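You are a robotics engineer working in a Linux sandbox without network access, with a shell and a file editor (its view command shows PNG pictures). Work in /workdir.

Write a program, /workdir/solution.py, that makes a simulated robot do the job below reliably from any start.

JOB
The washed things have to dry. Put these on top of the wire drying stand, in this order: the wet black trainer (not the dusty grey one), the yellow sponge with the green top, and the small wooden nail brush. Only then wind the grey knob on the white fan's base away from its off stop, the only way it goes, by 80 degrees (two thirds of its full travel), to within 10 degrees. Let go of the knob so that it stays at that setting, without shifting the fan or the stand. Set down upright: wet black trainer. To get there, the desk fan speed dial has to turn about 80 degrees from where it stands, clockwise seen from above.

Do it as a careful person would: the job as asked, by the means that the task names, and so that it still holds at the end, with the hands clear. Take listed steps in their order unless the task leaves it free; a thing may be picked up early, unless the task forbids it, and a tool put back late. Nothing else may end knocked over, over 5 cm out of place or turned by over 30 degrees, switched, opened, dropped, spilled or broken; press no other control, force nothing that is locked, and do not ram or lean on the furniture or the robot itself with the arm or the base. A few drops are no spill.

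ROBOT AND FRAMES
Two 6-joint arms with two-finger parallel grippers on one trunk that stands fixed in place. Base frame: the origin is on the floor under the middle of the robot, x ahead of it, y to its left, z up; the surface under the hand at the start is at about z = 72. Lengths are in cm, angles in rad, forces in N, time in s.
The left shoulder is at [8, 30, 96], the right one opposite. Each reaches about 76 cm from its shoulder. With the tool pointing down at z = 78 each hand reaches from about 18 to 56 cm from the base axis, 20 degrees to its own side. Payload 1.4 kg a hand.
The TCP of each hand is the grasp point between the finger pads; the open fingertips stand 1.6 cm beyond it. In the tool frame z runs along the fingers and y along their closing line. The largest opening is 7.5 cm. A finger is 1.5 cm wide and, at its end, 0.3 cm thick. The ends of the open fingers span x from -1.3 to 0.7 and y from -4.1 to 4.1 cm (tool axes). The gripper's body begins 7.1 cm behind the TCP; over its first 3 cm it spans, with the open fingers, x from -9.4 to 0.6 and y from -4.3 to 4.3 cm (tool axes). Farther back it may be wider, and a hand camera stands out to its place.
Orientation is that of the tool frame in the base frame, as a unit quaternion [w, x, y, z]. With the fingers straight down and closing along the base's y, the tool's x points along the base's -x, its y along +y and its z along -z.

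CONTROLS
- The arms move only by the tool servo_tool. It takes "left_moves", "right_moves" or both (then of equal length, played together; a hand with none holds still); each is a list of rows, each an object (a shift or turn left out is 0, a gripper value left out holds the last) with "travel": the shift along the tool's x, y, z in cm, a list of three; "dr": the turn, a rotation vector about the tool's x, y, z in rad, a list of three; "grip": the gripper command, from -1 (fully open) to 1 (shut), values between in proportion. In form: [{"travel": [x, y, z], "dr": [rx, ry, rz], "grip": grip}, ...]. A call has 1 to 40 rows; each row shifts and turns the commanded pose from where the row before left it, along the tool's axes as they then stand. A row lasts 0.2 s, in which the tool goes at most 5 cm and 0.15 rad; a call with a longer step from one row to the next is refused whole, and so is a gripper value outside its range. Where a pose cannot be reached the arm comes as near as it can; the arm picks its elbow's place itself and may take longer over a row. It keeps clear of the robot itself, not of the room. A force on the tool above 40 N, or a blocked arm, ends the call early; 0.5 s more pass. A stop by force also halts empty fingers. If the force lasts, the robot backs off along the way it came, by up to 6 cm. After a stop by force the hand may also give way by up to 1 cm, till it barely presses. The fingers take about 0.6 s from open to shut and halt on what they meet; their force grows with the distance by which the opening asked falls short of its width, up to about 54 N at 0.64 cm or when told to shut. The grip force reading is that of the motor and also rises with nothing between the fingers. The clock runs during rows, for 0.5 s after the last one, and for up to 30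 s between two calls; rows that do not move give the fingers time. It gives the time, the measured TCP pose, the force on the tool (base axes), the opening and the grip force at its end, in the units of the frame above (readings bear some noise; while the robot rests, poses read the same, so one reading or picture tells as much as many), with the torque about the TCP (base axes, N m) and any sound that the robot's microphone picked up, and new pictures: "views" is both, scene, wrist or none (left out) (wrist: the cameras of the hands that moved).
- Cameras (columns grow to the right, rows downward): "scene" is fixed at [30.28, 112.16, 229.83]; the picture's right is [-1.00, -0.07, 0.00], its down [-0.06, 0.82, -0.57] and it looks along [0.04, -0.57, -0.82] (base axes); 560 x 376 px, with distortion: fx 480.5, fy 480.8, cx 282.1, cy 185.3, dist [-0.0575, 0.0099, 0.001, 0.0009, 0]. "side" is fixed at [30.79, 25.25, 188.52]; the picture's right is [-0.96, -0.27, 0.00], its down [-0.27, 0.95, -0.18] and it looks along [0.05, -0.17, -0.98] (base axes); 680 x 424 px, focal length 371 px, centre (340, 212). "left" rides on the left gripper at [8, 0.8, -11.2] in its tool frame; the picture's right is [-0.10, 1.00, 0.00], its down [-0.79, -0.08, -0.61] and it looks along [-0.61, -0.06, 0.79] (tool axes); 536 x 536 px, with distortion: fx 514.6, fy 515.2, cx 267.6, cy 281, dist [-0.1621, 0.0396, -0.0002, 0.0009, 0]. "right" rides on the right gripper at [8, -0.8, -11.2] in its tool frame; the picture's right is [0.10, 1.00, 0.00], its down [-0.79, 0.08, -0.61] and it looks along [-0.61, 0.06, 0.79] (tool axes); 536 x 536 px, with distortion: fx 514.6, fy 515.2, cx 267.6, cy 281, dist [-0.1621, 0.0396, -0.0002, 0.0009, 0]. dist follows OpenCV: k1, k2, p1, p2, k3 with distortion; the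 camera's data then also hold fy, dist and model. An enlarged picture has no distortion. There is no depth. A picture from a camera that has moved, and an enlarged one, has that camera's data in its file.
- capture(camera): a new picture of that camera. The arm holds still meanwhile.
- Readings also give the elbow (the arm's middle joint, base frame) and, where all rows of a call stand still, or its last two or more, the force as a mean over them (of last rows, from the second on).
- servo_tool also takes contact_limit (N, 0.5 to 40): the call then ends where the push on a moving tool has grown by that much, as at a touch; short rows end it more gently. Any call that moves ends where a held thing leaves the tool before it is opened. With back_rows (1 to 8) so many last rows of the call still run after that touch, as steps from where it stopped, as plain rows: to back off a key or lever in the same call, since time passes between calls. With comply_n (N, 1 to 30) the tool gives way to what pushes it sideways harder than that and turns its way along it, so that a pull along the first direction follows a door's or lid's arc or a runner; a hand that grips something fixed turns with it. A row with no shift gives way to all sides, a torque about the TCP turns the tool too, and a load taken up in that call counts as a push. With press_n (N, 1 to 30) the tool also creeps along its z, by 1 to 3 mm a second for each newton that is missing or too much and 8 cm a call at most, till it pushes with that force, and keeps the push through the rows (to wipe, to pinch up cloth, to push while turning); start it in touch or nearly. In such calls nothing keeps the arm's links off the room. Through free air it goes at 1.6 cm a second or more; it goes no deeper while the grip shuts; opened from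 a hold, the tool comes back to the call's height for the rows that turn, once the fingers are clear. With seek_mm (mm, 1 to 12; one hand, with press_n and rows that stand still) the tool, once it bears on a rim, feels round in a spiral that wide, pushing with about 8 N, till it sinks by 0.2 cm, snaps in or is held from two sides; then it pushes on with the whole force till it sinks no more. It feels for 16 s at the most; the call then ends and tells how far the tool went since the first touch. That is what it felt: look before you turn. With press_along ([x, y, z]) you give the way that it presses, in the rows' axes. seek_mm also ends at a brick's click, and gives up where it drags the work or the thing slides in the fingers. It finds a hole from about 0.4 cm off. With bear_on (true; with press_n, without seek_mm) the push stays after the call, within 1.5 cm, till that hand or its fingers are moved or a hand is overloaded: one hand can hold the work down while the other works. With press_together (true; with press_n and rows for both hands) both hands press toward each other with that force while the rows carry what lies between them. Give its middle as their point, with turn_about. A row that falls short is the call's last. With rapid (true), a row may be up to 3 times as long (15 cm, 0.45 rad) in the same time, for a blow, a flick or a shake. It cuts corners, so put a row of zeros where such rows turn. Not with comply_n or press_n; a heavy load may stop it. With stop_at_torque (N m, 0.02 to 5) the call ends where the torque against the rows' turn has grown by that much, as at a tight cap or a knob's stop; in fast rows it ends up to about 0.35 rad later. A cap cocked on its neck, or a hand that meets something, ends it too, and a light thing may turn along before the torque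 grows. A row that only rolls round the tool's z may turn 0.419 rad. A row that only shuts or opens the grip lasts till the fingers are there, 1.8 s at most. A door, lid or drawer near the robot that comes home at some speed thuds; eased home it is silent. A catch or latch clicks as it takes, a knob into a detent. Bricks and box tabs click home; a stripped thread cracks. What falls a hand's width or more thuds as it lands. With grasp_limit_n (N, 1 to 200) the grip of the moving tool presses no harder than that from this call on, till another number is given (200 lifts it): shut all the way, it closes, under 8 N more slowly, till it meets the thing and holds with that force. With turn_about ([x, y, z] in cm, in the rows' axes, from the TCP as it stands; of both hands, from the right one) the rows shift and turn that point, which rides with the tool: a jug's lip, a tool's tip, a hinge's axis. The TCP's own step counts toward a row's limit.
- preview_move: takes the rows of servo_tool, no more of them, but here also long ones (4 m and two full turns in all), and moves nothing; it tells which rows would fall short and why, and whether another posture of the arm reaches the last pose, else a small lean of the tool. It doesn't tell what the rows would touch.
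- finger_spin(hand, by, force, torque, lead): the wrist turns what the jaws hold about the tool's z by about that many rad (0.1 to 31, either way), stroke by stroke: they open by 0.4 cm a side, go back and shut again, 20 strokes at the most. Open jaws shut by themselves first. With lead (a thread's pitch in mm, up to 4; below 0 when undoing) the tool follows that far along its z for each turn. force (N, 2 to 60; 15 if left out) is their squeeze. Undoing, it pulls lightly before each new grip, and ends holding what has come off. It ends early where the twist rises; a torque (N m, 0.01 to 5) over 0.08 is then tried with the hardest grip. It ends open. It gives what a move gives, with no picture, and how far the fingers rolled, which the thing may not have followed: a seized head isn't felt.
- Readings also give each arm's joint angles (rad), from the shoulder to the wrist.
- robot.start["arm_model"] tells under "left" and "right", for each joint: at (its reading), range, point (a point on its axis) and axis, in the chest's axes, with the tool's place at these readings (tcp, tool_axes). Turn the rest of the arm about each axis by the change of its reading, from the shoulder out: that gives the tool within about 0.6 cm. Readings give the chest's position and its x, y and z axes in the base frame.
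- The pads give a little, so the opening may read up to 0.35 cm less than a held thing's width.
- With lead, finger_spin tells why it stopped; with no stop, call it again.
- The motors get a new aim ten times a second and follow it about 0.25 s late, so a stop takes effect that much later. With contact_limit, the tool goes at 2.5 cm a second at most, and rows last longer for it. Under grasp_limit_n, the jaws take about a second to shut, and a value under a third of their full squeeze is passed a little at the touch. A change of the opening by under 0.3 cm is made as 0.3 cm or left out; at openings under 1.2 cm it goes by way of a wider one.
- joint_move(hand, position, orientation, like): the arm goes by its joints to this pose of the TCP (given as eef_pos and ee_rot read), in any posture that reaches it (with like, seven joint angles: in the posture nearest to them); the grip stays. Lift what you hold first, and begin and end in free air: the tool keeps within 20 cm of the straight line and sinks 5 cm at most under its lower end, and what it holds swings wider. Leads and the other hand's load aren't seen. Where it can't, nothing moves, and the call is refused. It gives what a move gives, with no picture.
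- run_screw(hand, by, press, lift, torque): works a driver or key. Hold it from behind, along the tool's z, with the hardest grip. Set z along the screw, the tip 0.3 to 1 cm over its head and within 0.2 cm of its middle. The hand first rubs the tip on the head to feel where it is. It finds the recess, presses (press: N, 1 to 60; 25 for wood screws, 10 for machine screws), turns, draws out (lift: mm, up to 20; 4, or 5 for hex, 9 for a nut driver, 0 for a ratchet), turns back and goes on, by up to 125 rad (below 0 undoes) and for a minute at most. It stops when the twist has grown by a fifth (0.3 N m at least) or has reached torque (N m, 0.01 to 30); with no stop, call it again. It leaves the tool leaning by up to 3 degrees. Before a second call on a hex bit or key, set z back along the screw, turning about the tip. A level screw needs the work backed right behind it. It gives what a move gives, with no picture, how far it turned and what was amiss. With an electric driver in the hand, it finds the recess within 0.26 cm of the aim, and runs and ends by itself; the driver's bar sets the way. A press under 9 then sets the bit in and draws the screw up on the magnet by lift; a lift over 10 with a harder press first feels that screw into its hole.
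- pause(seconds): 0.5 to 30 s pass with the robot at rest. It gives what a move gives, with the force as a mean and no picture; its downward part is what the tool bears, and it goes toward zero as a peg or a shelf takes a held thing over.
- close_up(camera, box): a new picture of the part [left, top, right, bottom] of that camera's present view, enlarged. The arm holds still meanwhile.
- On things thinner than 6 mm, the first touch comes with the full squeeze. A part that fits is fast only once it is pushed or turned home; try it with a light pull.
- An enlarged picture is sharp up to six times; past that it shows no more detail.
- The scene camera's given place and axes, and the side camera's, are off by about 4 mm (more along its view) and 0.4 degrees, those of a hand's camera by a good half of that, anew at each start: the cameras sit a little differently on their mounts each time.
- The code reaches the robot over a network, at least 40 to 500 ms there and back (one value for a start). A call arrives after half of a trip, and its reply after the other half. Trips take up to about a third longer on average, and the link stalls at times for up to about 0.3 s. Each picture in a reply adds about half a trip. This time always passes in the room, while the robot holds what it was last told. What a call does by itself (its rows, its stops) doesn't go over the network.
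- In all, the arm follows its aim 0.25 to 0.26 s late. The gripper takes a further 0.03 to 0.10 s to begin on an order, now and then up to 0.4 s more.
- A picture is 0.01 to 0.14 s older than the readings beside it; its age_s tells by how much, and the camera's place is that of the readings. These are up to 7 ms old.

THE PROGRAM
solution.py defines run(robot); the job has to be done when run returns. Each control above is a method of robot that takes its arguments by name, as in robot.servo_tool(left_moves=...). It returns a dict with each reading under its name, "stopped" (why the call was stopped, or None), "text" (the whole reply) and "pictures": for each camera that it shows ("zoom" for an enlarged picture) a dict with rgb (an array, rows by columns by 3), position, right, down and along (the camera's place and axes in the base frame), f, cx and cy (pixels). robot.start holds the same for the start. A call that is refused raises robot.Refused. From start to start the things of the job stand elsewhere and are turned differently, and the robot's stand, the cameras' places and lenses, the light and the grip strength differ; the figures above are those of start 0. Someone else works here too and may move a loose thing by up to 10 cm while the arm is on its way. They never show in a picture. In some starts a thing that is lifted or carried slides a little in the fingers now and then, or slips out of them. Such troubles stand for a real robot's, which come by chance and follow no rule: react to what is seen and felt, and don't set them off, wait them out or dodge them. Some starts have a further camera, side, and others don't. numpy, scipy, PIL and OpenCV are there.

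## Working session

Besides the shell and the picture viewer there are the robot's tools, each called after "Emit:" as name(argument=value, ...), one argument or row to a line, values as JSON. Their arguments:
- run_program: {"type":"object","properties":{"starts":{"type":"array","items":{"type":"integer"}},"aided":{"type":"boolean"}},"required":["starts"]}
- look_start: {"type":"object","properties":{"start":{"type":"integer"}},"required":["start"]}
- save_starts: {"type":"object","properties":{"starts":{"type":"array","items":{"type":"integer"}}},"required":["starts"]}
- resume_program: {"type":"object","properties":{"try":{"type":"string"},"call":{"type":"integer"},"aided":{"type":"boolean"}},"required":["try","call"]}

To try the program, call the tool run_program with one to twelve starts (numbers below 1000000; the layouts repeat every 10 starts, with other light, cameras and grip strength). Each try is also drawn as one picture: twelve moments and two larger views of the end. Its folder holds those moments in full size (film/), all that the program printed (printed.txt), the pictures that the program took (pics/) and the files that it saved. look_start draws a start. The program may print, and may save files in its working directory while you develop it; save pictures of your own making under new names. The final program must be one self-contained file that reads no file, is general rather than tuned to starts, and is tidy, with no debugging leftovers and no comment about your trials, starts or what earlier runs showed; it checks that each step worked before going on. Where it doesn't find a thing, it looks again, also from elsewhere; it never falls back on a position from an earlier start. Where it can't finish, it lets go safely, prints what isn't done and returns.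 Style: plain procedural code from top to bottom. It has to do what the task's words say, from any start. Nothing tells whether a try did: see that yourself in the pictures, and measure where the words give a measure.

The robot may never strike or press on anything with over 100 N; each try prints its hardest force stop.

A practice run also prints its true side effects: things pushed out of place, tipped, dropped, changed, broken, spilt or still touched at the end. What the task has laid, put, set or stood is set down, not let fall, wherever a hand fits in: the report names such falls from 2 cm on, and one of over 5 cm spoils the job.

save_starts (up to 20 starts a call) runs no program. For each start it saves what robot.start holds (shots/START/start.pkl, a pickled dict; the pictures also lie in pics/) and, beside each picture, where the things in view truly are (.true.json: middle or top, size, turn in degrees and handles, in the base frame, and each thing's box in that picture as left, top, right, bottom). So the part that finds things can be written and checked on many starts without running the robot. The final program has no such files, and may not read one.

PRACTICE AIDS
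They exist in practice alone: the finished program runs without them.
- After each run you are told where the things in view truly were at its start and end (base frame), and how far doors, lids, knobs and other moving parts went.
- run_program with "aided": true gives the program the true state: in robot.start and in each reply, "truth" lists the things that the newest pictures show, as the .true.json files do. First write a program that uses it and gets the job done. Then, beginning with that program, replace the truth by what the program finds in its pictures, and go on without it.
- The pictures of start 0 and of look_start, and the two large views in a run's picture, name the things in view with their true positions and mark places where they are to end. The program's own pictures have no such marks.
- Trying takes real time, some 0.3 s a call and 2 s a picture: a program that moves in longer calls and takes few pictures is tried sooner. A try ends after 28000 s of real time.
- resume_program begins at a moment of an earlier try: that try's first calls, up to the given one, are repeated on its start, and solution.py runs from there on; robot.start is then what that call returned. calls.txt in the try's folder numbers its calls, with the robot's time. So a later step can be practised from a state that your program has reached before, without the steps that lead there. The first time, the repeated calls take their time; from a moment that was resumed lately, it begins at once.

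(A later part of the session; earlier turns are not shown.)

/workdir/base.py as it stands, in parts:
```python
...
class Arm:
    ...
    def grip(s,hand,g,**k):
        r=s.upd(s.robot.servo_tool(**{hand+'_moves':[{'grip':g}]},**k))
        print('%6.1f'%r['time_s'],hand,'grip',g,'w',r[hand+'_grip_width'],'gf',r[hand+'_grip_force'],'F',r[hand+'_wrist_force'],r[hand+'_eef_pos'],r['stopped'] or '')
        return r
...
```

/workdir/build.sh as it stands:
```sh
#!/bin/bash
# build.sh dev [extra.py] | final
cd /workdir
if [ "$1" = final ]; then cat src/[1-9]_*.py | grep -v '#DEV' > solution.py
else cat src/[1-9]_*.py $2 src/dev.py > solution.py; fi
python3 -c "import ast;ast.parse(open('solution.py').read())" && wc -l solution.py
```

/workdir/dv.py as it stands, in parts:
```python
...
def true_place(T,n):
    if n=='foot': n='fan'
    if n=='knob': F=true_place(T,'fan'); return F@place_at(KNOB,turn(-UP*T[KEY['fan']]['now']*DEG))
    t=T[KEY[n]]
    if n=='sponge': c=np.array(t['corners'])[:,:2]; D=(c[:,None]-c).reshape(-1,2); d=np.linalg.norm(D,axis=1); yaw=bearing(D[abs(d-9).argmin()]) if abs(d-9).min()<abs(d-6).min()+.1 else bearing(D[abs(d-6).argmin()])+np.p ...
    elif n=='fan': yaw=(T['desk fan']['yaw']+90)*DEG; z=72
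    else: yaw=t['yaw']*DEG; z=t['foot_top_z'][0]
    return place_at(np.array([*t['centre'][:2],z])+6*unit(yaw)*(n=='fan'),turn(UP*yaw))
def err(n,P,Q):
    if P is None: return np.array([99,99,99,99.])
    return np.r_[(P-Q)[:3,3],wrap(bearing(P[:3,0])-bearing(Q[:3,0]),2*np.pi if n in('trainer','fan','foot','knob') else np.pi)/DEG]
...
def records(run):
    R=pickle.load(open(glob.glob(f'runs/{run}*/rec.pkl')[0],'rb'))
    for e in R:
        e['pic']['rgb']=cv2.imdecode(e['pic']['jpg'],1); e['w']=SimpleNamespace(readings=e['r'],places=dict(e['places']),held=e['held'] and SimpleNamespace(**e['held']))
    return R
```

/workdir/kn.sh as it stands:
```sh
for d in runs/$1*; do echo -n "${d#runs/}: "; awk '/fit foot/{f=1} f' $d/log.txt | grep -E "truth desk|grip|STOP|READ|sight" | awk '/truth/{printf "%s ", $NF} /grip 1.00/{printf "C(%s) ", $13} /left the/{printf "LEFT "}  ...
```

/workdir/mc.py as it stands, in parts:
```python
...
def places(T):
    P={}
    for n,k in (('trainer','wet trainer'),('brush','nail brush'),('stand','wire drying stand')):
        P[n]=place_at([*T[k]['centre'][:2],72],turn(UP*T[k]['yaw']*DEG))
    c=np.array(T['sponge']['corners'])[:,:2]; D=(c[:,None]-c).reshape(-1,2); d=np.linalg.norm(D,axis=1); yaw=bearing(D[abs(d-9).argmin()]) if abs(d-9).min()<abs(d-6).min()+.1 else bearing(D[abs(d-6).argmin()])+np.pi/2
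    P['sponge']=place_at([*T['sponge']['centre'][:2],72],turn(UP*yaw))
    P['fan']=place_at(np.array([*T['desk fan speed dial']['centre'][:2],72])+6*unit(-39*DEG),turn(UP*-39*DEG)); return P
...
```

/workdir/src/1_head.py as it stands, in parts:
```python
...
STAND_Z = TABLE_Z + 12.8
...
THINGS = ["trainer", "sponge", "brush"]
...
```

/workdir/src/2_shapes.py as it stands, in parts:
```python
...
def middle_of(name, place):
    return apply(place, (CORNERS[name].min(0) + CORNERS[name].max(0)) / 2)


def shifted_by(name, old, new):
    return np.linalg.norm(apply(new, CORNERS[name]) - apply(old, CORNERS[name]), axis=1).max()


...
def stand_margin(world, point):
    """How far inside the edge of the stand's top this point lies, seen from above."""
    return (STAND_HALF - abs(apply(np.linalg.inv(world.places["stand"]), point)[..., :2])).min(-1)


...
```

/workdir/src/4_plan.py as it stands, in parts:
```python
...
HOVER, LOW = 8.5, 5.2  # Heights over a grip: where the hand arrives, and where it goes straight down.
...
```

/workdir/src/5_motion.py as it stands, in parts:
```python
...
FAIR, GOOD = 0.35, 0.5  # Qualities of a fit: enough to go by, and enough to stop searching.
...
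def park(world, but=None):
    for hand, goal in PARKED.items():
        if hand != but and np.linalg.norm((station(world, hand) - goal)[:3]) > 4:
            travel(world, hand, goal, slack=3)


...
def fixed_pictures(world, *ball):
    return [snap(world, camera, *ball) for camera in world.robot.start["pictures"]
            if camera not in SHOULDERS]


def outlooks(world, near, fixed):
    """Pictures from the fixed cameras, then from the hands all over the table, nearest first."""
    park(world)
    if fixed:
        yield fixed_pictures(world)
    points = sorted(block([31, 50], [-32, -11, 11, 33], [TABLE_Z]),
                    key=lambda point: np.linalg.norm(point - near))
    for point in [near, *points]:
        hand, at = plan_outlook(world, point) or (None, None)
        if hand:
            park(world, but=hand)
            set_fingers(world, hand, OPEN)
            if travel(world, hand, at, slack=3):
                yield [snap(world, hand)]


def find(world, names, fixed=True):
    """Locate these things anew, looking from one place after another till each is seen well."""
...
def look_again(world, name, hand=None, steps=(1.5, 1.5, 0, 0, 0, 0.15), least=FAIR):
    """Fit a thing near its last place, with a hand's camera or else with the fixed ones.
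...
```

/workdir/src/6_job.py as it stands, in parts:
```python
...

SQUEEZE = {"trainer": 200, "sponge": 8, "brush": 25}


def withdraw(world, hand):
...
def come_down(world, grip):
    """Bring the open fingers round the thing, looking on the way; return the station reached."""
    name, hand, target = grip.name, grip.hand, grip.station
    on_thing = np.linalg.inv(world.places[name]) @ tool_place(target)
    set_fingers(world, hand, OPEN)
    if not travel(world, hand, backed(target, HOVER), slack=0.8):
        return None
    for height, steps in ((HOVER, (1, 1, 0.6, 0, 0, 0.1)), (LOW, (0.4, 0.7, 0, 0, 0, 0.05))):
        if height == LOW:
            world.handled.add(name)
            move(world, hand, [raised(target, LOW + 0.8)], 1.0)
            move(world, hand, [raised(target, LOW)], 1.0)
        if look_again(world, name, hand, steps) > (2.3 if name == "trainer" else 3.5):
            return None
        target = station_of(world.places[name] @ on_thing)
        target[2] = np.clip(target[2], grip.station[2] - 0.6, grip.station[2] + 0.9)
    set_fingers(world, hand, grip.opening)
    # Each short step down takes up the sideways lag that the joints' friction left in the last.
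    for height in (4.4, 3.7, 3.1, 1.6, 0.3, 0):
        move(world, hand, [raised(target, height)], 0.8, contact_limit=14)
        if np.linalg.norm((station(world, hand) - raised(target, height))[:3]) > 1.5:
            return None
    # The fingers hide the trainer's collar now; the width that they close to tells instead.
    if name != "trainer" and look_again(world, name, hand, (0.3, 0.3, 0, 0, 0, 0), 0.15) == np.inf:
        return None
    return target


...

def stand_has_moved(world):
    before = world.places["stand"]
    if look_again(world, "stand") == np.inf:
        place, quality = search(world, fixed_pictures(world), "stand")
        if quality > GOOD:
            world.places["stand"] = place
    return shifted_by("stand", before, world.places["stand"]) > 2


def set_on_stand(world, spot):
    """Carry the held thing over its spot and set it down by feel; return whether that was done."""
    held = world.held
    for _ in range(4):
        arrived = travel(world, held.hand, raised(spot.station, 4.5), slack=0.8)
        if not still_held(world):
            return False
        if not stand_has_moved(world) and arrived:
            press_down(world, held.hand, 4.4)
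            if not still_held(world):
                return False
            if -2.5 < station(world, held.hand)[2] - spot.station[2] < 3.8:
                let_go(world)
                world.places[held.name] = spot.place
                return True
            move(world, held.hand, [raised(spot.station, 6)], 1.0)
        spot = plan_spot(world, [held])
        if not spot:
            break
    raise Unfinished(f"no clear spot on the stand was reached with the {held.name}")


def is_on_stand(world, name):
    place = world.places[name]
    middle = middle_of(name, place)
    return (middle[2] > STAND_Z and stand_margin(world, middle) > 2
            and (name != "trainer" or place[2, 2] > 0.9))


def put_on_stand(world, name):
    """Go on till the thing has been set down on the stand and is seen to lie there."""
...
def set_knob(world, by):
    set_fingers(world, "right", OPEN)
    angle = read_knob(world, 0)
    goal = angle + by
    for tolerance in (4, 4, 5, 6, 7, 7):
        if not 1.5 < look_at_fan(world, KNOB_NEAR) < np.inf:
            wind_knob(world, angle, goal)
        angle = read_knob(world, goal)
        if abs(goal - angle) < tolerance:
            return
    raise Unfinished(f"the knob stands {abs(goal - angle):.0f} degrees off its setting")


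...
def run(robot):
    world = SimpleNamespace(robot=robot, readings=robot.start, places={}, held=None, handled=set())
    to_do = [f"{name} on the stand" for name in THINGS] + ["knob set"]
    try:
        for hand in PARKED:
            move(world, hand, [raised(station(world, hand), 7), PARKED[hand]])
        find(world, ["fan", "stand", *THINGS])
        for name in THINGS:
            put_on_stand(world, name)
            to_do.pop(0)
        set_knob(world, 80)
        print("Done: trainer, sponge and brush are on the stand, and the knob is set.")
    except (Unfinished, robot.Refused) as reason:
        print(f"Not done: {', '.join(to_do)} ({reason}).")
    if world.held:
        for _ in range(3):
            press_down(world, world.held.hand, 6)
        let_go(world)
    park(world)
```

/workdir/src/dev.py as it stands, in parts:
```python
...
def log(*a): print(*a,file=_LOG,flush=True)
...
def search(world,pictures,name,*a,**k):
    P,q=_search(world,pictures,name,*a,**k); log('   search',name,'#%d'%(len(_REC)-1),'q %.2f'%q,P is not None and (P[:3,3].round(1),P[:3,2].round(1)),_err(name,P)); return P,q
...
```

```bash
cd /workdir; ./kn.sh 019
```

```text
019_start42: |0.1/0.0| [ 0.02 -0.02 -0.27] dark 0.55 C(3.16) 20.0 C(3.19) 40.2 39.6 C(3.16) 59.0 59.5 59.3 C(3.16) 78.1 |77.3/78.1| 
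019_start47: |0.3/0.0| [-0.59 -0.12 0.26] dark 0.68 C(3.16) 17.8 C(3.12) 37.2 C(3.08) 57.3 60.3 59.7 C(3.16) 77.0 |74.7/77.1| [ 0.34 0.05 -0.34] dark 0.48 77.1 C(3.16) 83.0 |80.5/83.0| 
019_start49: |-1.6/0.0| [-0.32 0.36 0.01] dark 0.59 C(3.12) 19.3 18.1 C(3.12) 38.3 37.8 C(3.16) 58.2 59.9 C(3.16) 79.4 |77.6/79.6| 
019_start50: |-1.2/0.0| [-0.17 -0.17 -0.21] dark 0.49 0.0 C(3.15) 17.9 17.2 C(3.12) 36.7 C(3.08) 56.2 60.5 C(3.15) 79.2 |78.6/79.2| 
019_start52: |-0.0/0.0| [ 0.22 0.3 -0.32] dark 0.51 C(3.15) 19.9 C(3.15) 38.8 37.9 C(3.15) 57.0 60.4 58.9 C(3.15) 78.0 |77.0/77.9| 
019_start53: |0.2/0.0| [-0.18 -0.14 0.24] dark 0.64 C(3.05) 19.3 18.8 C(3.12) 38.5 C(3.12) 60.2 C(3.2) 79.0 |77.6/79.0| 
019_start58: |0.5/0.0| [-0.26 0.33 -0.27] dark 0.59 C(3.04) 20.7 20.4 C(3.09) 40.8 C(3.07) 61.5 60.2 C(3.17) 79.8 |78.7/79.8| 
019_start59: |-1.5/0.0| [-1.27 -0.24 0.07] dark 0.65 C(3.08) 18.6 18.3 C(3.13) 37.9 C(3.1) 57.8 60.1 C(3.16) 79.0 |76.4/79.2| 
```

```bash
cd /workdir; export OMP_NUM_THREADS=1 OPENBLAS_NUM_THREADS=1; sed -i 's/for tolerance in (4, 4, 5, 6, 7, 7):/for tolerance in (5, 5, 5, 6, 7, 7):/' src/6_job.py
cat > t14.py <<'E'
exec(open('dv.py').read())
n=int(sys.argv[1]); np.set_printoptions(suppress=True,linewidth=200)
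for run in sorted(glob.glob('runs/014_*')):
    run=run[5:]; R=records(run); w=R[0]['w']; w.handled=set(); pics=[e['pic'] for e in R[:n]]; T=R[1]['T']; t0=time.time(); out=run[-2:]
    for name in ['fan','stand']+THINGS:
        if name in THINGS: w.handled={name}
        P,q=search(w,pics,name); Q=true_place(T,name)
        if P is not None:
            w.places[name]=P; e=err(name,P,Q); e[:3]=middle_of(name,P)-middle_of(name,Q)
            out+=' | %s %.2f %s%s'%(name[:2],q,' '.join('%.1f'%x for x in e[[0,1,3]]),'' if P[2,2]>.9 else ' ROLL%.1f'%P[2,2])
        else: out+=' | %s NONE'%name
    print(out,'%.0fs'%(time.time()-t0),flush=True)
E
python t14.py 1 > v/a1.txt & python t14.py 2 > v/a2.txt; wait; cat v/a1.txt; echo; cat v/a2.txt
```

```text
40 | fa 0.88 -0.3 -1.0 -6.0 | st 0.64 -0.2 -0.1 0.2 | tr 0.68 -0.4 -0.5 0.9 | sp 0.60 0.0 -0.2 -6.7 | br 0.77 -0.2 -0.5 -0.7 10s
41 | fa 0.78 -0.5 -0.8 -5.9 | st 0.89 -0.8 -0.8 0.4 | tr 0.70 -1.0 0.1 -3.0 | sp 0.22 -13.4 -20.5 72.8 ROLL-1.0 | br 0.76 -0.7 -0.1 3.2 9s
42 | fa 0.91 -0.4 -0.7 -5.7 | st 0.89 -0.5 0.1 -0.3 | tr 0.64 -1.2 0.4 2.7 | sp 0.75 -0.5 -0.3 -0.3 | br 0.63 -1.3 -1.5 -2.1 ROLL0.0 9s
43 | fa 0.87 0.1 -1.0 -6.2 | st 0.86 0.3 -0.2 0.8 | tr 0.79 -0.2 -0.0 0.2 | sp 0.72 0.0 -0.5 -2.7 | br 0.62 -0.6 -0.5 1.9 9s
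44 | fa 0.88 0.4 -1.3 -6.7 | st 0.73 2.0 -1.1 -0.2 | tr 0.55 -0.5 -1.2 -2.0 | sp 0.54 0.7 -1.2 -4.4 | br 0.75 -0.9 -0.6 3.4 ROLL0.0 8s
45 | fa 0.86 -0.0 -0.1 -4.8 | st 0.86 0.0 0.4 -0.3 | tr 0.76 -0.3 -0.3 0.7 | sp 0.71 0.4 0.6 3.7 | br 0.63 -0.1 0.0 0.4 10s
46 | fa 0.72 -0.2 -1.1 -5.9 | st 0.65 -0.1 -0.4 0.0 | tr 0.69 -0.8 0.1 -0.3 | sp 0.44 -0.5 -0.7 -2.7 | br 0.47 9.8 1.0 3.7 ROLL0.0 10s
47 | fa 0.81 -1.3 -1.3 -8.1 | st 0.76 -1.1 -0.2 -0.1 | tr 0.58 -2.1 0.4 1.5 | sp 0.74 -1.4 -0.6 -0.7 | br 0.55 -1.0 -0.0 1.9 9s
48 | fa 0.83 -0.3 -1.0 -6.6 | st 0.74 -0.1 -0.4 0.3 | tr 0.51 -0.3 -0.3 -3.6 | sp 0.63 -0.1 -0.6 2.5 | br 0.34 14.0 6.8 -2.2 ROLL0.0 9s
49 | fa 0.83 0.4 -1.3 -5.5 | st 0.90 0.4 -0.4 -0.0 | tr 0.69 1.8 0.2 -2.5 | sp 0.50 0.5 -0.5 -4.9 | br 0.67 0.2 -0.9 -1.2 9s

40 | fa 0.89 0.1 -0.6 -3.4 | st 0.73 -0.1 -0.2 0.3 | tr 0.71 -0.3 0.6 0.4 | sp 0.68 0.2 -0.0 -1.3 | br 0.80 0.1 -0.0 1.3 24s
41 | fa 0.83 -0.0 -0.4 -2.2 | st 0.87 -0.3 0.2 0.5 | tr 0.71 -0.6 0.2 -1.7 | sp 0.77 0.0 -0.1 0.1 | br 0.77 -0.2 0.1 0.9 21s
42 | fa 0.90 -0.2 -0.4 -4.3 | st 0.85 -0.2 0.3 -0.6 | tr 0.68 -0.4 0.7 -1.2 | sp 0.70 -0.2 0.0 0.3 | br 0.69 -0.2 0.2 0.9 23s
43 | fa 0.85 -0.1 -0.8 -4.0 | st 0.89 -0.2 -0.2 0.8 | tr 0.76 -0.2 0.0 0.5 | sp 0.75 -0.1 -0.5 -0.0 | br 0.69 -0.4 -0.3 2.2 21s
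44 | fa 0.83 0.3 -0.8 -3.9 | st 0.82 -0.0 -0.1 -0.9 | tr 0.54 -0.4 -0.3 -0.5 | sp 0.59 -0.1 0.1 -0.1 | br 0.71 -0.6 0.1 2.9 ROLL0.0 18s
45 | fa 0.88 0.2 -0.5 -1.3 | st 0.85 0.0 -0.2 -0.3 | tr 0.77 0.3 -0.3 -1.6 | sp 0.72 0.1 -0.3 -2.2 | br 0.74 0.2 -0.3 -0.2 25s
46 | fa 0.76 -0.6 -0.5 -5.3 | st 0.78 -0.5 0.4 0.6 | tr 0.69 -0.5 0.4 -1.0 | sp 0.51 -0.5 0.1 0.6 | br 0.55 -0.7 0.3 0.4 22s
47 | fa 0.83 -0.7 -0.6 -0.6 | st 0.81 -0.3 -0.2 0.2 | tr 0.62 0.4 0.1 -0.1 | sp 0.69 -0.4 -0.2 -1.4 | br 0.74 0.1 0.0 3.8 23s
48 | fa 0.81 -0.0 -1.1 -9.6 | st 0.80 0.9 -0.2 0.4 | tr 0.59 -0.1 -0.5 -3.2 | sp 0.64 0.7 -0.2 0.9 | br 0.73 1.0 -0.4 0.4 19s
49 | fa 0.83 0.5 -0.6 -3.6 | st 0.90 0.3 0.1 0.1 | tr 0.69 0.8 0.8 0.7 | sp 0.56 0.4 0.0 -0.1 | br 0.68 0.3 0.2 -1.3 22s
```

```bash
cd /workdir; export OMP_NUM_THREADS=1 OPENBLAS_NUM_THREADS=1; python - <<'E'
p='src/6_job.py'; s=open(p).read()
a=s.index('def stand_has_moved'); b=s.index('def set_on_stand')
s=s[:a]+s[b:]
s=s.replace("        if not stand_has_moved(world) and arrived:","        if check_on(world, \"stand\") < 2 and arrived:")
s=s.replace('''    return (middle[2] > STAND_Z and stand_margin(world, middle) > 2
            and (name != "trainer" or place[2, 2] > 0.9))''','''    return (middle[2] > STAND_Z and stand_margin(world, middle) > 1
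            and (name != "trainer" or place[2, 2] > 0.9))''')
s=s.replace('''            park(world)
            if look_again(world, name) > 5:
                find(world, [name])
''','''            # Seen from the fixed cameras, the trainer may hide the small things.
            seen = name != "trainer" and look_again(world, name, spot.grip.hand, ALONG_TOP) < 3.5
            park(world)
            if look_again(world, name) == np.inf and not seen:
                find(world, [name])
''')
s=s.replace("(LOW, (0.4, 0.7, 0, 0, 0, 0.05))","(LOW, ALONG_TOP)")
s=s.replace('''SQUEEZE = {"trainer": 200, "sponge": 8, "brush": 25}
''','''SQUEEZE = {"trainer": 200, "sponge": 8, "brush": 25}
ALONG_TOP = (0.4, 0.7, 0, 0, 0, 0.05)  # Steps of a fit from close by that keeps a thing's height.
''')
s=s.replace('''            to_do.pop(0)
        set_knob(world, 80)
''','''            to_do.pop(0)
        for name in THINGS:
            if check_on(world, name) > 2 and not is_on_stand(world, name):
                to_do.insert(0, f"{name} on the stand")
                put_on_stand(world, name)
                to_do.pop(0)
        set_knob(world, 80)
''')
open(p,'w').write(s)
p='src/5_motion.py'; s=open(p).read()
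s+='''def check_on(world, name):
    """How far the fixed cameras show a thing to have moved; zero if it is hidden from them."""
    before = world.places[name]
    if look_again(world, name) == np.inf:
        place, quality = search(world, fixed_pictures(world), name)
        if quality > GOOD + 0.05:
            world.places[name] = place
    return shifted_by(name, before, world.places[name])


'''
open(p,'w').write(s)
E
cat > x_noside.py <<'E'

_run0=run
def run(robot):
    robot.start['pictures'].pop('side',None); _run0(robot)
E
./build.sh dev x_noside.py; cat > sm.sh <<'E'
for d in runs/$1*; do echo -n "${d#runs/}: "; awk '/fit foot/{exit} 1' $d/log.txt | grep -E "== plan|STOP|grip 1.00|thud|search|NONE|Error" | awk '/== plan/{printf "%s%s ", substr($3,1,2), ($4=="None"?"-NONE":"")} /search/{printf "s%s%s ", substr($2,1,1), substr($5,2)} /grip 1.00/{printf "(%s) ", $13} /left the/{printf "LEFT "} /STOP/{printf "STOP "} /thud/{printf "THUD "} /path NONE/{printf "NOPATH "} /Error/{printf "ERROR "}'; grep READ $d/log.txt | awk '{printf "|%s/%s", $2,$4}'; echo; done
E
chmod +x sm.sh
```

```text
1274 solution.py
```

Emit:
run_program(
  starts=[60,61,62,63,64,65,66,67,68,69],
  aided=true,
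)

```text
start 60: the program ran to its end; ended at 252 s after 128 calls; force stops 0; side effects: none; picture: runs/020_start60/film.png
truly, at the start (base frame, cm): wet trainer middle [39.6, 39.9, 77.5], turned -78.0 degrees; wire drying stand top [57.4, 5.8, 84.8], turned -154.0 degrees; sponge middle [38.1, -32.7, 73.6]; nail brush middle [31.5, 12.0, 73.7], turned 63.0 degrees; desk fan speed dial middle [61.3, -28.2, 76.7], turned to 0.0 degrees (shut 0.0, open 120.0); desk fan vanes middle [63.5, -30.0, 98.5], turned to -0.6 degrees (shut 0.0, open 180.0); desk fan middle [66.7, -32.6, 91.9], turned -129.0 degrees; wire drying stand middle [57.4, 5.8, 78.4], turned -154.0 degrees
truly, at the end (base frame, cm): wet trainer middle [62.6, 7.2, 90.3], turned -34.0 degrees; wire drying stand top [57.5, 5.8, 84.8], turned -154.0 degrees; sponge middle [55.0, -2.3, 86.4]; nail brush middle [46.9, 5.9, 86.5], turned 82.0 degrees; desk fan speed dial middle [61.3, -28.2, 76.7], turned to 79.3 degrees (shut 0.0, open 120.0); desk fan vanes middle [63.5, -30.0, 98.5], turned to 89547.7 degrees (shut 0.0, open 180.0)
truly, parts that move: desk fan speed dial turns from 0 (shut) to 120 (open) degrees: 0 at the start, 0 to 79.3 on the way, 79.3 at the end; desk fan vanes turns from 0 (shut) to 180 (open) degrees: -0.6 at the start, -0.6 to 89547.7 on the way, 89547.7 at the end
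Done: trainer, sponge and brush are on the stand, and the knob is set.

start 61: the program ran to its end; ended at 280 s after 103 calls; force stops 0; side effects: none; picture: runs/020_start61/film.png
truly, at the start (base frame, cm): wet trainer middle [33.0, 32.4, 77.5], turned -66.0 degrees; wire drying stand top [58.2, 3.7, 84.8], turned -93.0 degrees; sponge middle [34.2, -17.0, 73.6]; nail brush middle [38.3, 10.6, 73.7], turned 118.0 degrees; desk fan speed dial middle [61.3, -28.2, 76.7], turned to 0.0 degrees (shut 0.0, open 120.0); desk fan vanes middle [63.5, -30.0, 98.5], turned to -0.6 degrees (shut 0.0, open 180.0); desk fan middle [66.7, -32.6, 91.9], turned -129.0 degrees; wire drying stand middle [58.2, 3.7, 78.4], turned -93.0 degrees
truly, at the end (base frame, cm): wet trainer middle [33.0, 32.4, 77.5], turned -66.0 degrees; wire drying stand top [58.2, 3.7, 84.8], turned -93.0 degrees; sponge middle [34.2, -17.0, 73.6]; nail brush middle [38.3, 10.6, 73.7], turned 118.0 degrees; desk fan speed dial middle [61.3, -28.2, 76.7], turned to 0.0 degrees (shut 0.0, open 120.0); desk fan vanes middle [63.5, -30.0, 98.5], turned to -0.6 degrees (shut 0.0, open 180.0)
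truly, parts that move: desk fan speed dial turns from 0 (shut) to 120 (open) degrees: 0 at the start, 0 to 0 on the way, 0 at the end; desk fan vanes turns from 0 (shut) to 180 (open) degrees: -0.6 at the start, -0.6 to -0.6 on the way, -0.6 at the end
Not done: trainer on the stand, sponge on the stand, brush on the stand, knob set (the trainer did not stay in the hand or on the stand).

start 62: the program ran to its end; ended at 260 s after 125 calls; force stops 0; side effects: none; picture: runs/020_start62/film.png
truly, at the start (base frame, cm): wet trainer middle [42.0, 41.7, 77.5], turned -95.0 degrees; wire drying stand top [60.4, 4.9, 84.8], turned -96.0 degrees; sponge middle [46.3, -22.0, 73.6]; nail brush middle [35.2, 1.8, 73.7], turned 12.0 degrees; desk fan speed dial middle [66.3, -28.2, 76.7], turned to 0.0 degrees (shut 0.0, open 120.0); desk fan vanes middle [68.5, -30.0, 98.5], turned to -0.6 degrees (shut 0.0, open 180.0); desk fan middle [71.7, -32.6, 91.9], turned -129.0 degrees; wire drying stand middle [60.4, 4.9, 78.4], turned -96.0 degrees
truly, at the end (base frame, cm): wet trainer middle [62.9, 14.5, 90.3], turned -12.0 degrees; wire drying stand top [60.4, 4.9, 84.8], turned -96.0 degrees; sponge middle [63.3, -2.7, 86.4]; nail brush middle [54.5, 3.9, 86.5], turned 12.0 degrees; desk fan speed dial middle [66.3, -28.1, 76.7], turned to 78.1 degrees (shut 0.0, open 120.0)
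truly, parts that move: desk fan speed dial turns from 0 (shut) to 120 (open) degrees: 0 at the start, 0 to 78.1 on the way, 78.1 at the end; desk fan vanes turns from 0 (shut) to 180 (open) degrees: -0.6 at the start, -0.6 to 72330.4 on the way, 72330.4 at the end
Done: trainer, sponge and brush are on the stand, and the knob is set.

start 63: the program ran to its end; ended at 231 s after 82 calls; force stops 0; side effects: none; picture: runs/020_start63/film.png
truly, at the start (base frame, cm): wet trainer middle [49.3, 30.1, 77.5], turned 180.0 degrees; wire drying stand top [58.8, 0.8, 84.8], turned -180.0 degrees; sponge middle [33.5, -22.6, 73.6]; nail brush middle [28.6, 0.5, 73.7], turned 42.0 degrees; desk fan speed dial middle [61.3, -28.2, 76.7], turned to 0.0 degrees (shut 0.0, open 120.0); desk fan vanes middle [63.5, -30.0, 98.5], turned to -0.6 degrees (shut 0.0, open 180.0); desk fan middle [66.7, -32.6, 91.9], turned -129.0 degrees; wire drying stand middle [58.8, 0.8, 78.4], turned -180.0 degrees
truly, at the end (base frame, cm): wet trainer middle [50.1, 30.2, 77.5], turned 176.0 degrees; wire drying stand top [58.8, 0.8, 84.8], turned -180.0 degrees; sponge middle [33.5, -22.6, 73.6]; nail brush middle [28.6, 0.5, 73.7], turned 42.0 degrees; desk fan speed dial middle [61.3, -28.2, 76.7], turned to 0.0 degrees (shut 0.0, open 120.0); desk fan vanes middle [63.5, -30.0, 98.5], turned to -0.6 degrees (shut 0.0, open 180.0)
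truly, parts that move: desk fan speed dial turns from 0 (shut) to 120 (open) degrees: 0 at the start, 0 to 0 on the way, 0 at the end; desk fan vanes turns from 0 (shut) to 180 (open) degrees: -0.6 at the start, -0.6 to -0.6 on the way, -0.6 at the end
Not done: trainer on the stand, sponge on the stand, brush on the stand, knob set (the trainer did not stay in the hand or on the stand).

start 64: the program ran to its end; ended at 234 s after 124 calls; force stops 0; side effects: none; picture: runs/020_start64/film.png
truly, at the start (base frame, cm): wet trainer middle [32.7, 36.1, 77.5], turned 26.0 degrees; wire drying stand top [53.4, -0.4, 84.8], turned 166.0 degrees; sponge middle [29.0, -14.1, 73.6]; nail brush middle [27.9, 9.2, 73.7], turned -127.0 degrees; desk fan speed dial middle [56.3, -33.2, 76.7], turned to 0.0 degrees (shut 0.0, open 120.0); desk fan vanes middle [58.5, -35.0, 98.5], turned to -0.6 degrees (shut 0.0, open 180.0); desk fan middle [61.7, -37.6, 91.9], turned -129.0 degrees; wire drying stand middle [53.4, -0.4, 78.4], turned 166.0 degrees; desk fan cord middle [76.3, -47.8, 73.2]
truly, at the end (base frame, cm): wet trainer middle [53.4, 7.2, 90.3], turned -7.0 degrees; wire drying stand top [53.4, -0.4, 84.8], turned 166.0 degrees; sponge middle [58.3, -7.2, 86.4]; nail brush middle [45.4, -5.8, 86.5], turned 149.0 degrees; desk fan speed dial middle [56.3, -33.1, 76.7], turned to 78.6 degrees (shut 0.0, open 120.0); desk fan vanes middle [58.5, -34.9, 98.5], turned to 81646.7 degrees (shut 0.0, open 180.0); desk fan middle [61.7, -37.6, 91.9], turned -130.0 degrees
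truly, parts that move: desk fan speed dial turns from 0 (shut) to 120 (open) degrees: 0 at the start, 0 to 78.6 on the way, 78.6 at the end; desk fan vanes turns from 0 (shut) to 180 (open) degrees: -0.6 at the start, -0.6 to 81646.7 on the way, 81646.7 at the end
Done: trainer, sponge and brush are on the stand, and the knob is set.

start 65: the program ran to its end; ended at 245 s after 127 calls; force stops 0; side effects: none; picture: runs/020_start65/film.png
truly, at the start (base frame, cm): wet trainer middle [51.5, 33.1, 77.5], turned -178.0 degrees; wire drying stand top [53.1, 4.3, 84.8], turned -80.0 degrees; sponge middle [38.5, -26.2, 73.6]; nail brush middle [29.2, 6.0, 73.7], turned 65.0 degrees; desk fan speed dial middle [61.3, -28.2, 76.7], turned to 0.0 degrees (shut 0.0, open 120.0); desk fan vanes middle [63.5, -30.0, 98.5], turned to -0.6 degrees (shut 0.0, open 180.0); desk fan middle [66.7, -32.6, 91.9], turned -129.0 degrees; wire drying stand middle [53.1, 4.3, 78.4], turned -80.0 degrees
truly, at the end (base frame, cm): wet trainer middle [53.1, 11.5, 90.3], turned 160.0 degrees; wire drying stand top [53.1, 4.3, 84.8], turned -80.0 degrees; sponge middle [48.8, -1.9, 86.4]; nail brush middle [58.5, -4.0, 86.5], turned 34.0 degrees; desk fan speed dial middle [61.3, -28.2, 76.7], turned to 79.1 degrees (shut 0.0, open 120.0); desk fan vanes middle [63.5, -30.0, 98.5], turned to 90936.0 degrees (shut 0.0, open 180.0)
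truly, parts that move: desk fan speed dial turns from 0 (shut) to 120 (open) degrees: 0 at the start, 0 to 79.1 on the way, 79.1 at the end; desk fan vanes turns from 0 (shut) to 180 (open) degrees: -0.6 at the start, -0.6 to 90936 on the way, 90936 at the end
Done: trainer, sponge and brush are on the stand, and the knob is set.

start 66: the program ran to its end; ended at 143 s after 60 calls; force stops 0; side effects: none; picture: runs/020_start66/film.png
truly, at the start (base frame, cm): wet trainer middle [53.0, 39.5, 77.5], turned 133.0 degrees; wire drying stand top [49.1, 2.7, 84.8], turned 91.0 degrees; sponge middle [29.5, -24.0, 73.6]; nail brush middle [29.2, 13.4, 73.7], turned -105.0 degrees; desk fan speed dial middle [61.3, -28.2, 76.7], turned to 0.0 degrees (shut 0.0, open 120.0); desk fan vanes middle [63.5, -30.0, 98.5], turned to -0.6 degrees (shut 0.0, open 180.0); desk fan middle [66.7, -32.6, 91.9], turned -129.0 degrees; wire drying stand middle [49.1, 2.7, 78.4], turned 91.0 degrees
truly, at the end (base frame, cm): wet trainer middle [41.7, 2.3, 90.3], turned 89.0 degrees; wire drying stand top [49.1, 2.7, 84.8], turned 91.0 degrees; sponge middle [54.7, -3.5, 86.4]; nail brush middle [33.6, 10.1, 73.7], turned -107.0 degrees; desk fan speed dial middle [61.3, -28.2, 76.7], turned to 0.0 degrees (shut 0.0, open 120.0); desk fan vanes middle [63.5, -30.0, 98.5], turned to -0.6 degrees (shut 0.0, open 180.0); wire drying stand middle [49.1, 2.7, 78.4], turned 91.0 degrees
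truly, parts that move: desk fan speed dial turns from 0 (shut) to 120 (open) degrees: 0 at the start, 0 to 0 on the way, 0 at the end; desk fan vanes turns from 0 (shut) to 180 (open) degrees: -0.6 at the start, -0.6 to -0.6 on the way, -0.6 at the end
Not done: brush on the stand, knob set (the brush cannot be reached).

start 67: the program ran to its end; ended at 271 s after 125 calls; force stops 0; side effects: none; picture: runs/020_start67/film.png
truly, at the start (base frame, cm): wet trainer middle [43.2, 36.4, 77.5], turned 170.0 degrees; wire drying stand top [58.0, 5.5, 84.8], turned 83.0 degrees; sponge middle [44.2, -23.5, 73.6]; nail brush middle [36.4, 16.0, 73.7], turned 152.0 degrees; desk fan speed dial middle [66.3, -28.2, 76.7], turned to 0.0 degrees (shut 0.0, open 120.0); desk fan vanes middle [68.5, -30.0, 98.5], turned to -0.6 degrees (shut 0.0, open 180.0); wire drying stand middle [58.0, 5.5, 78.4], turned 83.0 degrees; desk fan middle [71.7, -32.6, 91.9], turned -129.0 degrees
truly, at the end (base frame, cm): wet trainer middle [56.2, 11.7, 90.3], turned 139.0 degrees; wire drying stand top [58.0, 5.5, 84.8], turned 83.0 degrees; sponge middle [62.8, -3.8, 86.4]; nail brush middle [50.6, -1.4, 86.5], turned 114.0 degrees; desk fan speed dial middle [66.3, -28.1, 76.7], turned to 78.4 degrees (shut 0.0, open 120.0)
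truly, parts that move: desk fan speed dial turns from 0 (shut) to 120 (open) degrees: 0 at the start, 0 to 78.4 on the way, 78.4 at the end; desk fan vanes turns from 0 (shut) to 180 (open) degrees: -0.6 at the start, -0.6 to 74981.6 on the way, 74981.6 at the end
Done: trainer, sponge and brush are on the stand, and the knob is set.

start 68: the program ran to its end; ended at 157 s after 68 calls; force stops 0; side effects: none; picture: runs/020_start68/film.png
truly, at the start (base frame, cm): wet trainer middle [36.9, 36.9, 77.5], turned 47.0 degrees; wire drying stand top [49.9, 3.6, 84.8], turned 176.0 degrees; sponge middle [30.0, -29.0, 73.6]; nail brush middle [24.9, 5.3, 73.7], turned 91.0 degrees; desk fan speed dial middle [56.3, -28.2, 76.7], turned to 0.0 degrees (shut 0.0, open 120.0); wire drying stand middle [49.9, 3.6, 78.4], turned 176.0 degrees; desk fan vanes middle [58.5, -30.0, 98.5], turned to -0.6 degrees (shut 0.0, open 180.0); desk fan middle [61.7, -32.6, 91.9], turned -129.0 degrees
truly, at the end (base frame, cm): wet trainer middle [48.9, 11.4, 90.3], turned -13.0 degrees; wire drying stand top [49.9, 3.6, 84.8], turned 176.0 degrees; sponge middle [41.6, 2.3, 86.4]; nail brush middle [29.7, 7.0, 73.7], turned 89.0 degrees; desk fan speed dial middle [56.3, -28.2, 76.7], turned to 0.0 degrees (shut 0.0, open 120.0); desk fan vanes middle [58.5, -30.0, 98.5], turned to -0.6 degrees (shut 0.0, open 180.0); desk fan middle [61.7, -32.6, 91.9], turned -129.0 degrees; wire drying stand middle [49.9, 3.6, 78.4], turned 176.0 degrees
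truly, parts that move: desk fan speed dial turns from 0 (shut) to 120 (open) degrees: 0 at the start, 0 to 0 on the way, 0 at the end; desk fan vanes turns from 0 (shut) to 180 (open) degrees: -0.6 at the start, -0.6 to -0.6 on the way, -0.6 at the end
Not done: brush on the stand, knob set (the brush cannot be reached).

start 69: the program ran to its end; ended at 269 s after 134 calls; force stops 0; side effects: none; picture: runs/020_start69/film.png
truly, at the start (base frame, cm): wet trainer middle [46.7, 40.6, 77.5], turned -136.0 degrees; wire drying stand top [51.6, 4.8, 84.8], turned 89.0 degrees; sponge middle [28.9, -14.9, 73.6]; nail brush middle [29.2, 14.9, 73.7], turned 52.0 degrees; desk fan speed dial middle [61.3, -28.2, 76.7], turned to 0.0 degrees (shut 0.0, open 120.0); desk fan vanes middle [63.5, -30.0, 98.5], turned to -0.6 degrees (shut 0.0, open 180.0); desk fan middle [66.7, -32.6, 91.9], turned -129.0 degrees; wire drying stand middle [51.6, 4.8, 78.4], turned 89.0 degrees
truly, at the end (base frame, cm): wet trainer middle [53.9, 12.6, 90.3], turned -165.0 degrees; wire drying stand top [51.6, 4.8, 84.8], turned 89.0 degrees; sponge middle [55.9, -4.8, 86.4]; nail brush middle [43.8, -3.7, 86.5], turned 67.0 degrees; desk fan speed dial middle [61.3, -28.2, 76.7], turned to 78.4 degrees (shut 0.0, open 120.0); desk fan vanes middle [63.5, -30.0, 98.5], turned to 90759.3 degrees (shut 0.0, open 180.0)
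truly, parts that move: desk fan speed dial turns from 0 (shut) to 120 (open) degrees: 0 at the start, 0 to 78.4 on the way, 78.4 at the end; desk fan vanes turns from 0 (shut) to 180 (open) degrees: -0.6 at the start, -0.6 to 90759.3 on the way, 90759.3 at the end
Done: trainer, sponge and brush are on the stand, and the knob is set.
```

```bash
cd /workdir; ./sm.sh 020
```

```text
020_start60: sf.69 ss.88 st.55 ss.81 sb.54 tr (0.93) (0.87) sp (4.68) br (3.6) (3.56) |-0.4/0.0|76.1/79.3
020_start61: sf.70 ss.87 st.47 ss.61 sb.00 st.17 sb.00 st.00 sb.56 st.00 st.00 st.00 st.70 tr st.49 st.54 tr st.49 st.51 tr st.54 tr st.49 st.54 tr st.49 st.53 tr st.54 tr st.49 st.55 tr st.49 st.54 
020_start62: sf.87 ss.81 st.59 ss.84 sb.51 tr (0.6) (0.59) sp (4.93) br (3.58) (3.55) |-0.5/0.0|77.3/78.1
020_start63: sf.41 ss.80 st.58 ss.64 sb.00 sf.13 sb.72 sf.00 sf.93 tr st.57 tr st.58 tr st.68 tr st.58 tr st.58 tr st.65 tr st.58 tr st.58 
020_start64: sf.86 ss.84 st.63 ss.00 sb.56 ss.86 tr (0.59) (0.56) sp (4.93) br (3.56) (3.56) |0.1/0.0|76.8/78.6
020_start65: sf.73 ss.86 st.77 ss.00 sb.53 ss.89 tr (1.01) (0.97) sp (5.19) br (3.56) (3.54) |-0.2/0.0|77.3/79.1
020_start66: sf.88 ss.91 st.79 ss.65 sb.76 tr (0.98) (0.95) sp (4.96) br sb.72 
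020_start67: sf.91 ss.84 st.72 ss.77 sb.83 tr (0.7) (0.68) sp (4.73) br (3.55) (3.55) |-2.0/0.0|75.6/78.4
020_start68: sf.93 ss.89 st.74 ss.82 sb.45 sb.74 tr (0.89) (0.86) sp (4.08) br sb.00 sb.94 br-NONE 
020_start69: sf.87 ss.93 st.73 ss.63 sb.75 tr (0.78) (0.78) ss.53 sp (4.96) br sb.92 br (3.55) (3.54) |-2.3/0.0|75.9/78.4
```

```bash
cd /workdir && ls && wc -l src/* && cat build.sh
```

```text
base.py
build.sh
calib0.py
calib1.py
dv.py
exp.py
fit_trainer.py
kn.sh
lg.sh
mc.py
o1.txt
o2.txt
ov.py
pics
runs
sheet.py
shots
sm.sh
solution.py
src
src_v14
start0
t1.py
t10.py
t11.py
t12.py
t13.py
t14.py
t2.py
t3.py
t4.py
t5.py
t6.py
t7.py
t8.py
t9.py
tones.pkl
trainer_fit.pkl
v
x_knob.py
x_noside.py
  112 src/1_head.py
  139 src/2_shapes.py
  300 src/3_vision.py
  237 src/4_plan.py
  157 src/5_motion.py
  256 src/6_job.py
   69 src/dev.py
 1270 total
#!/bin/bash
# build.sh dev [extra.py] | final
cd /workdir
if [ "$1" = final ]; then cat src/[1-9]_*.py | grep -v '#DEV' > solution.py
else cat src/[1-9]_*.py $2 src/dev.py > solution.py; fi
python3 -c "import ast;ast.parse(open('solution.py').read())" && wc -l solution.py
```

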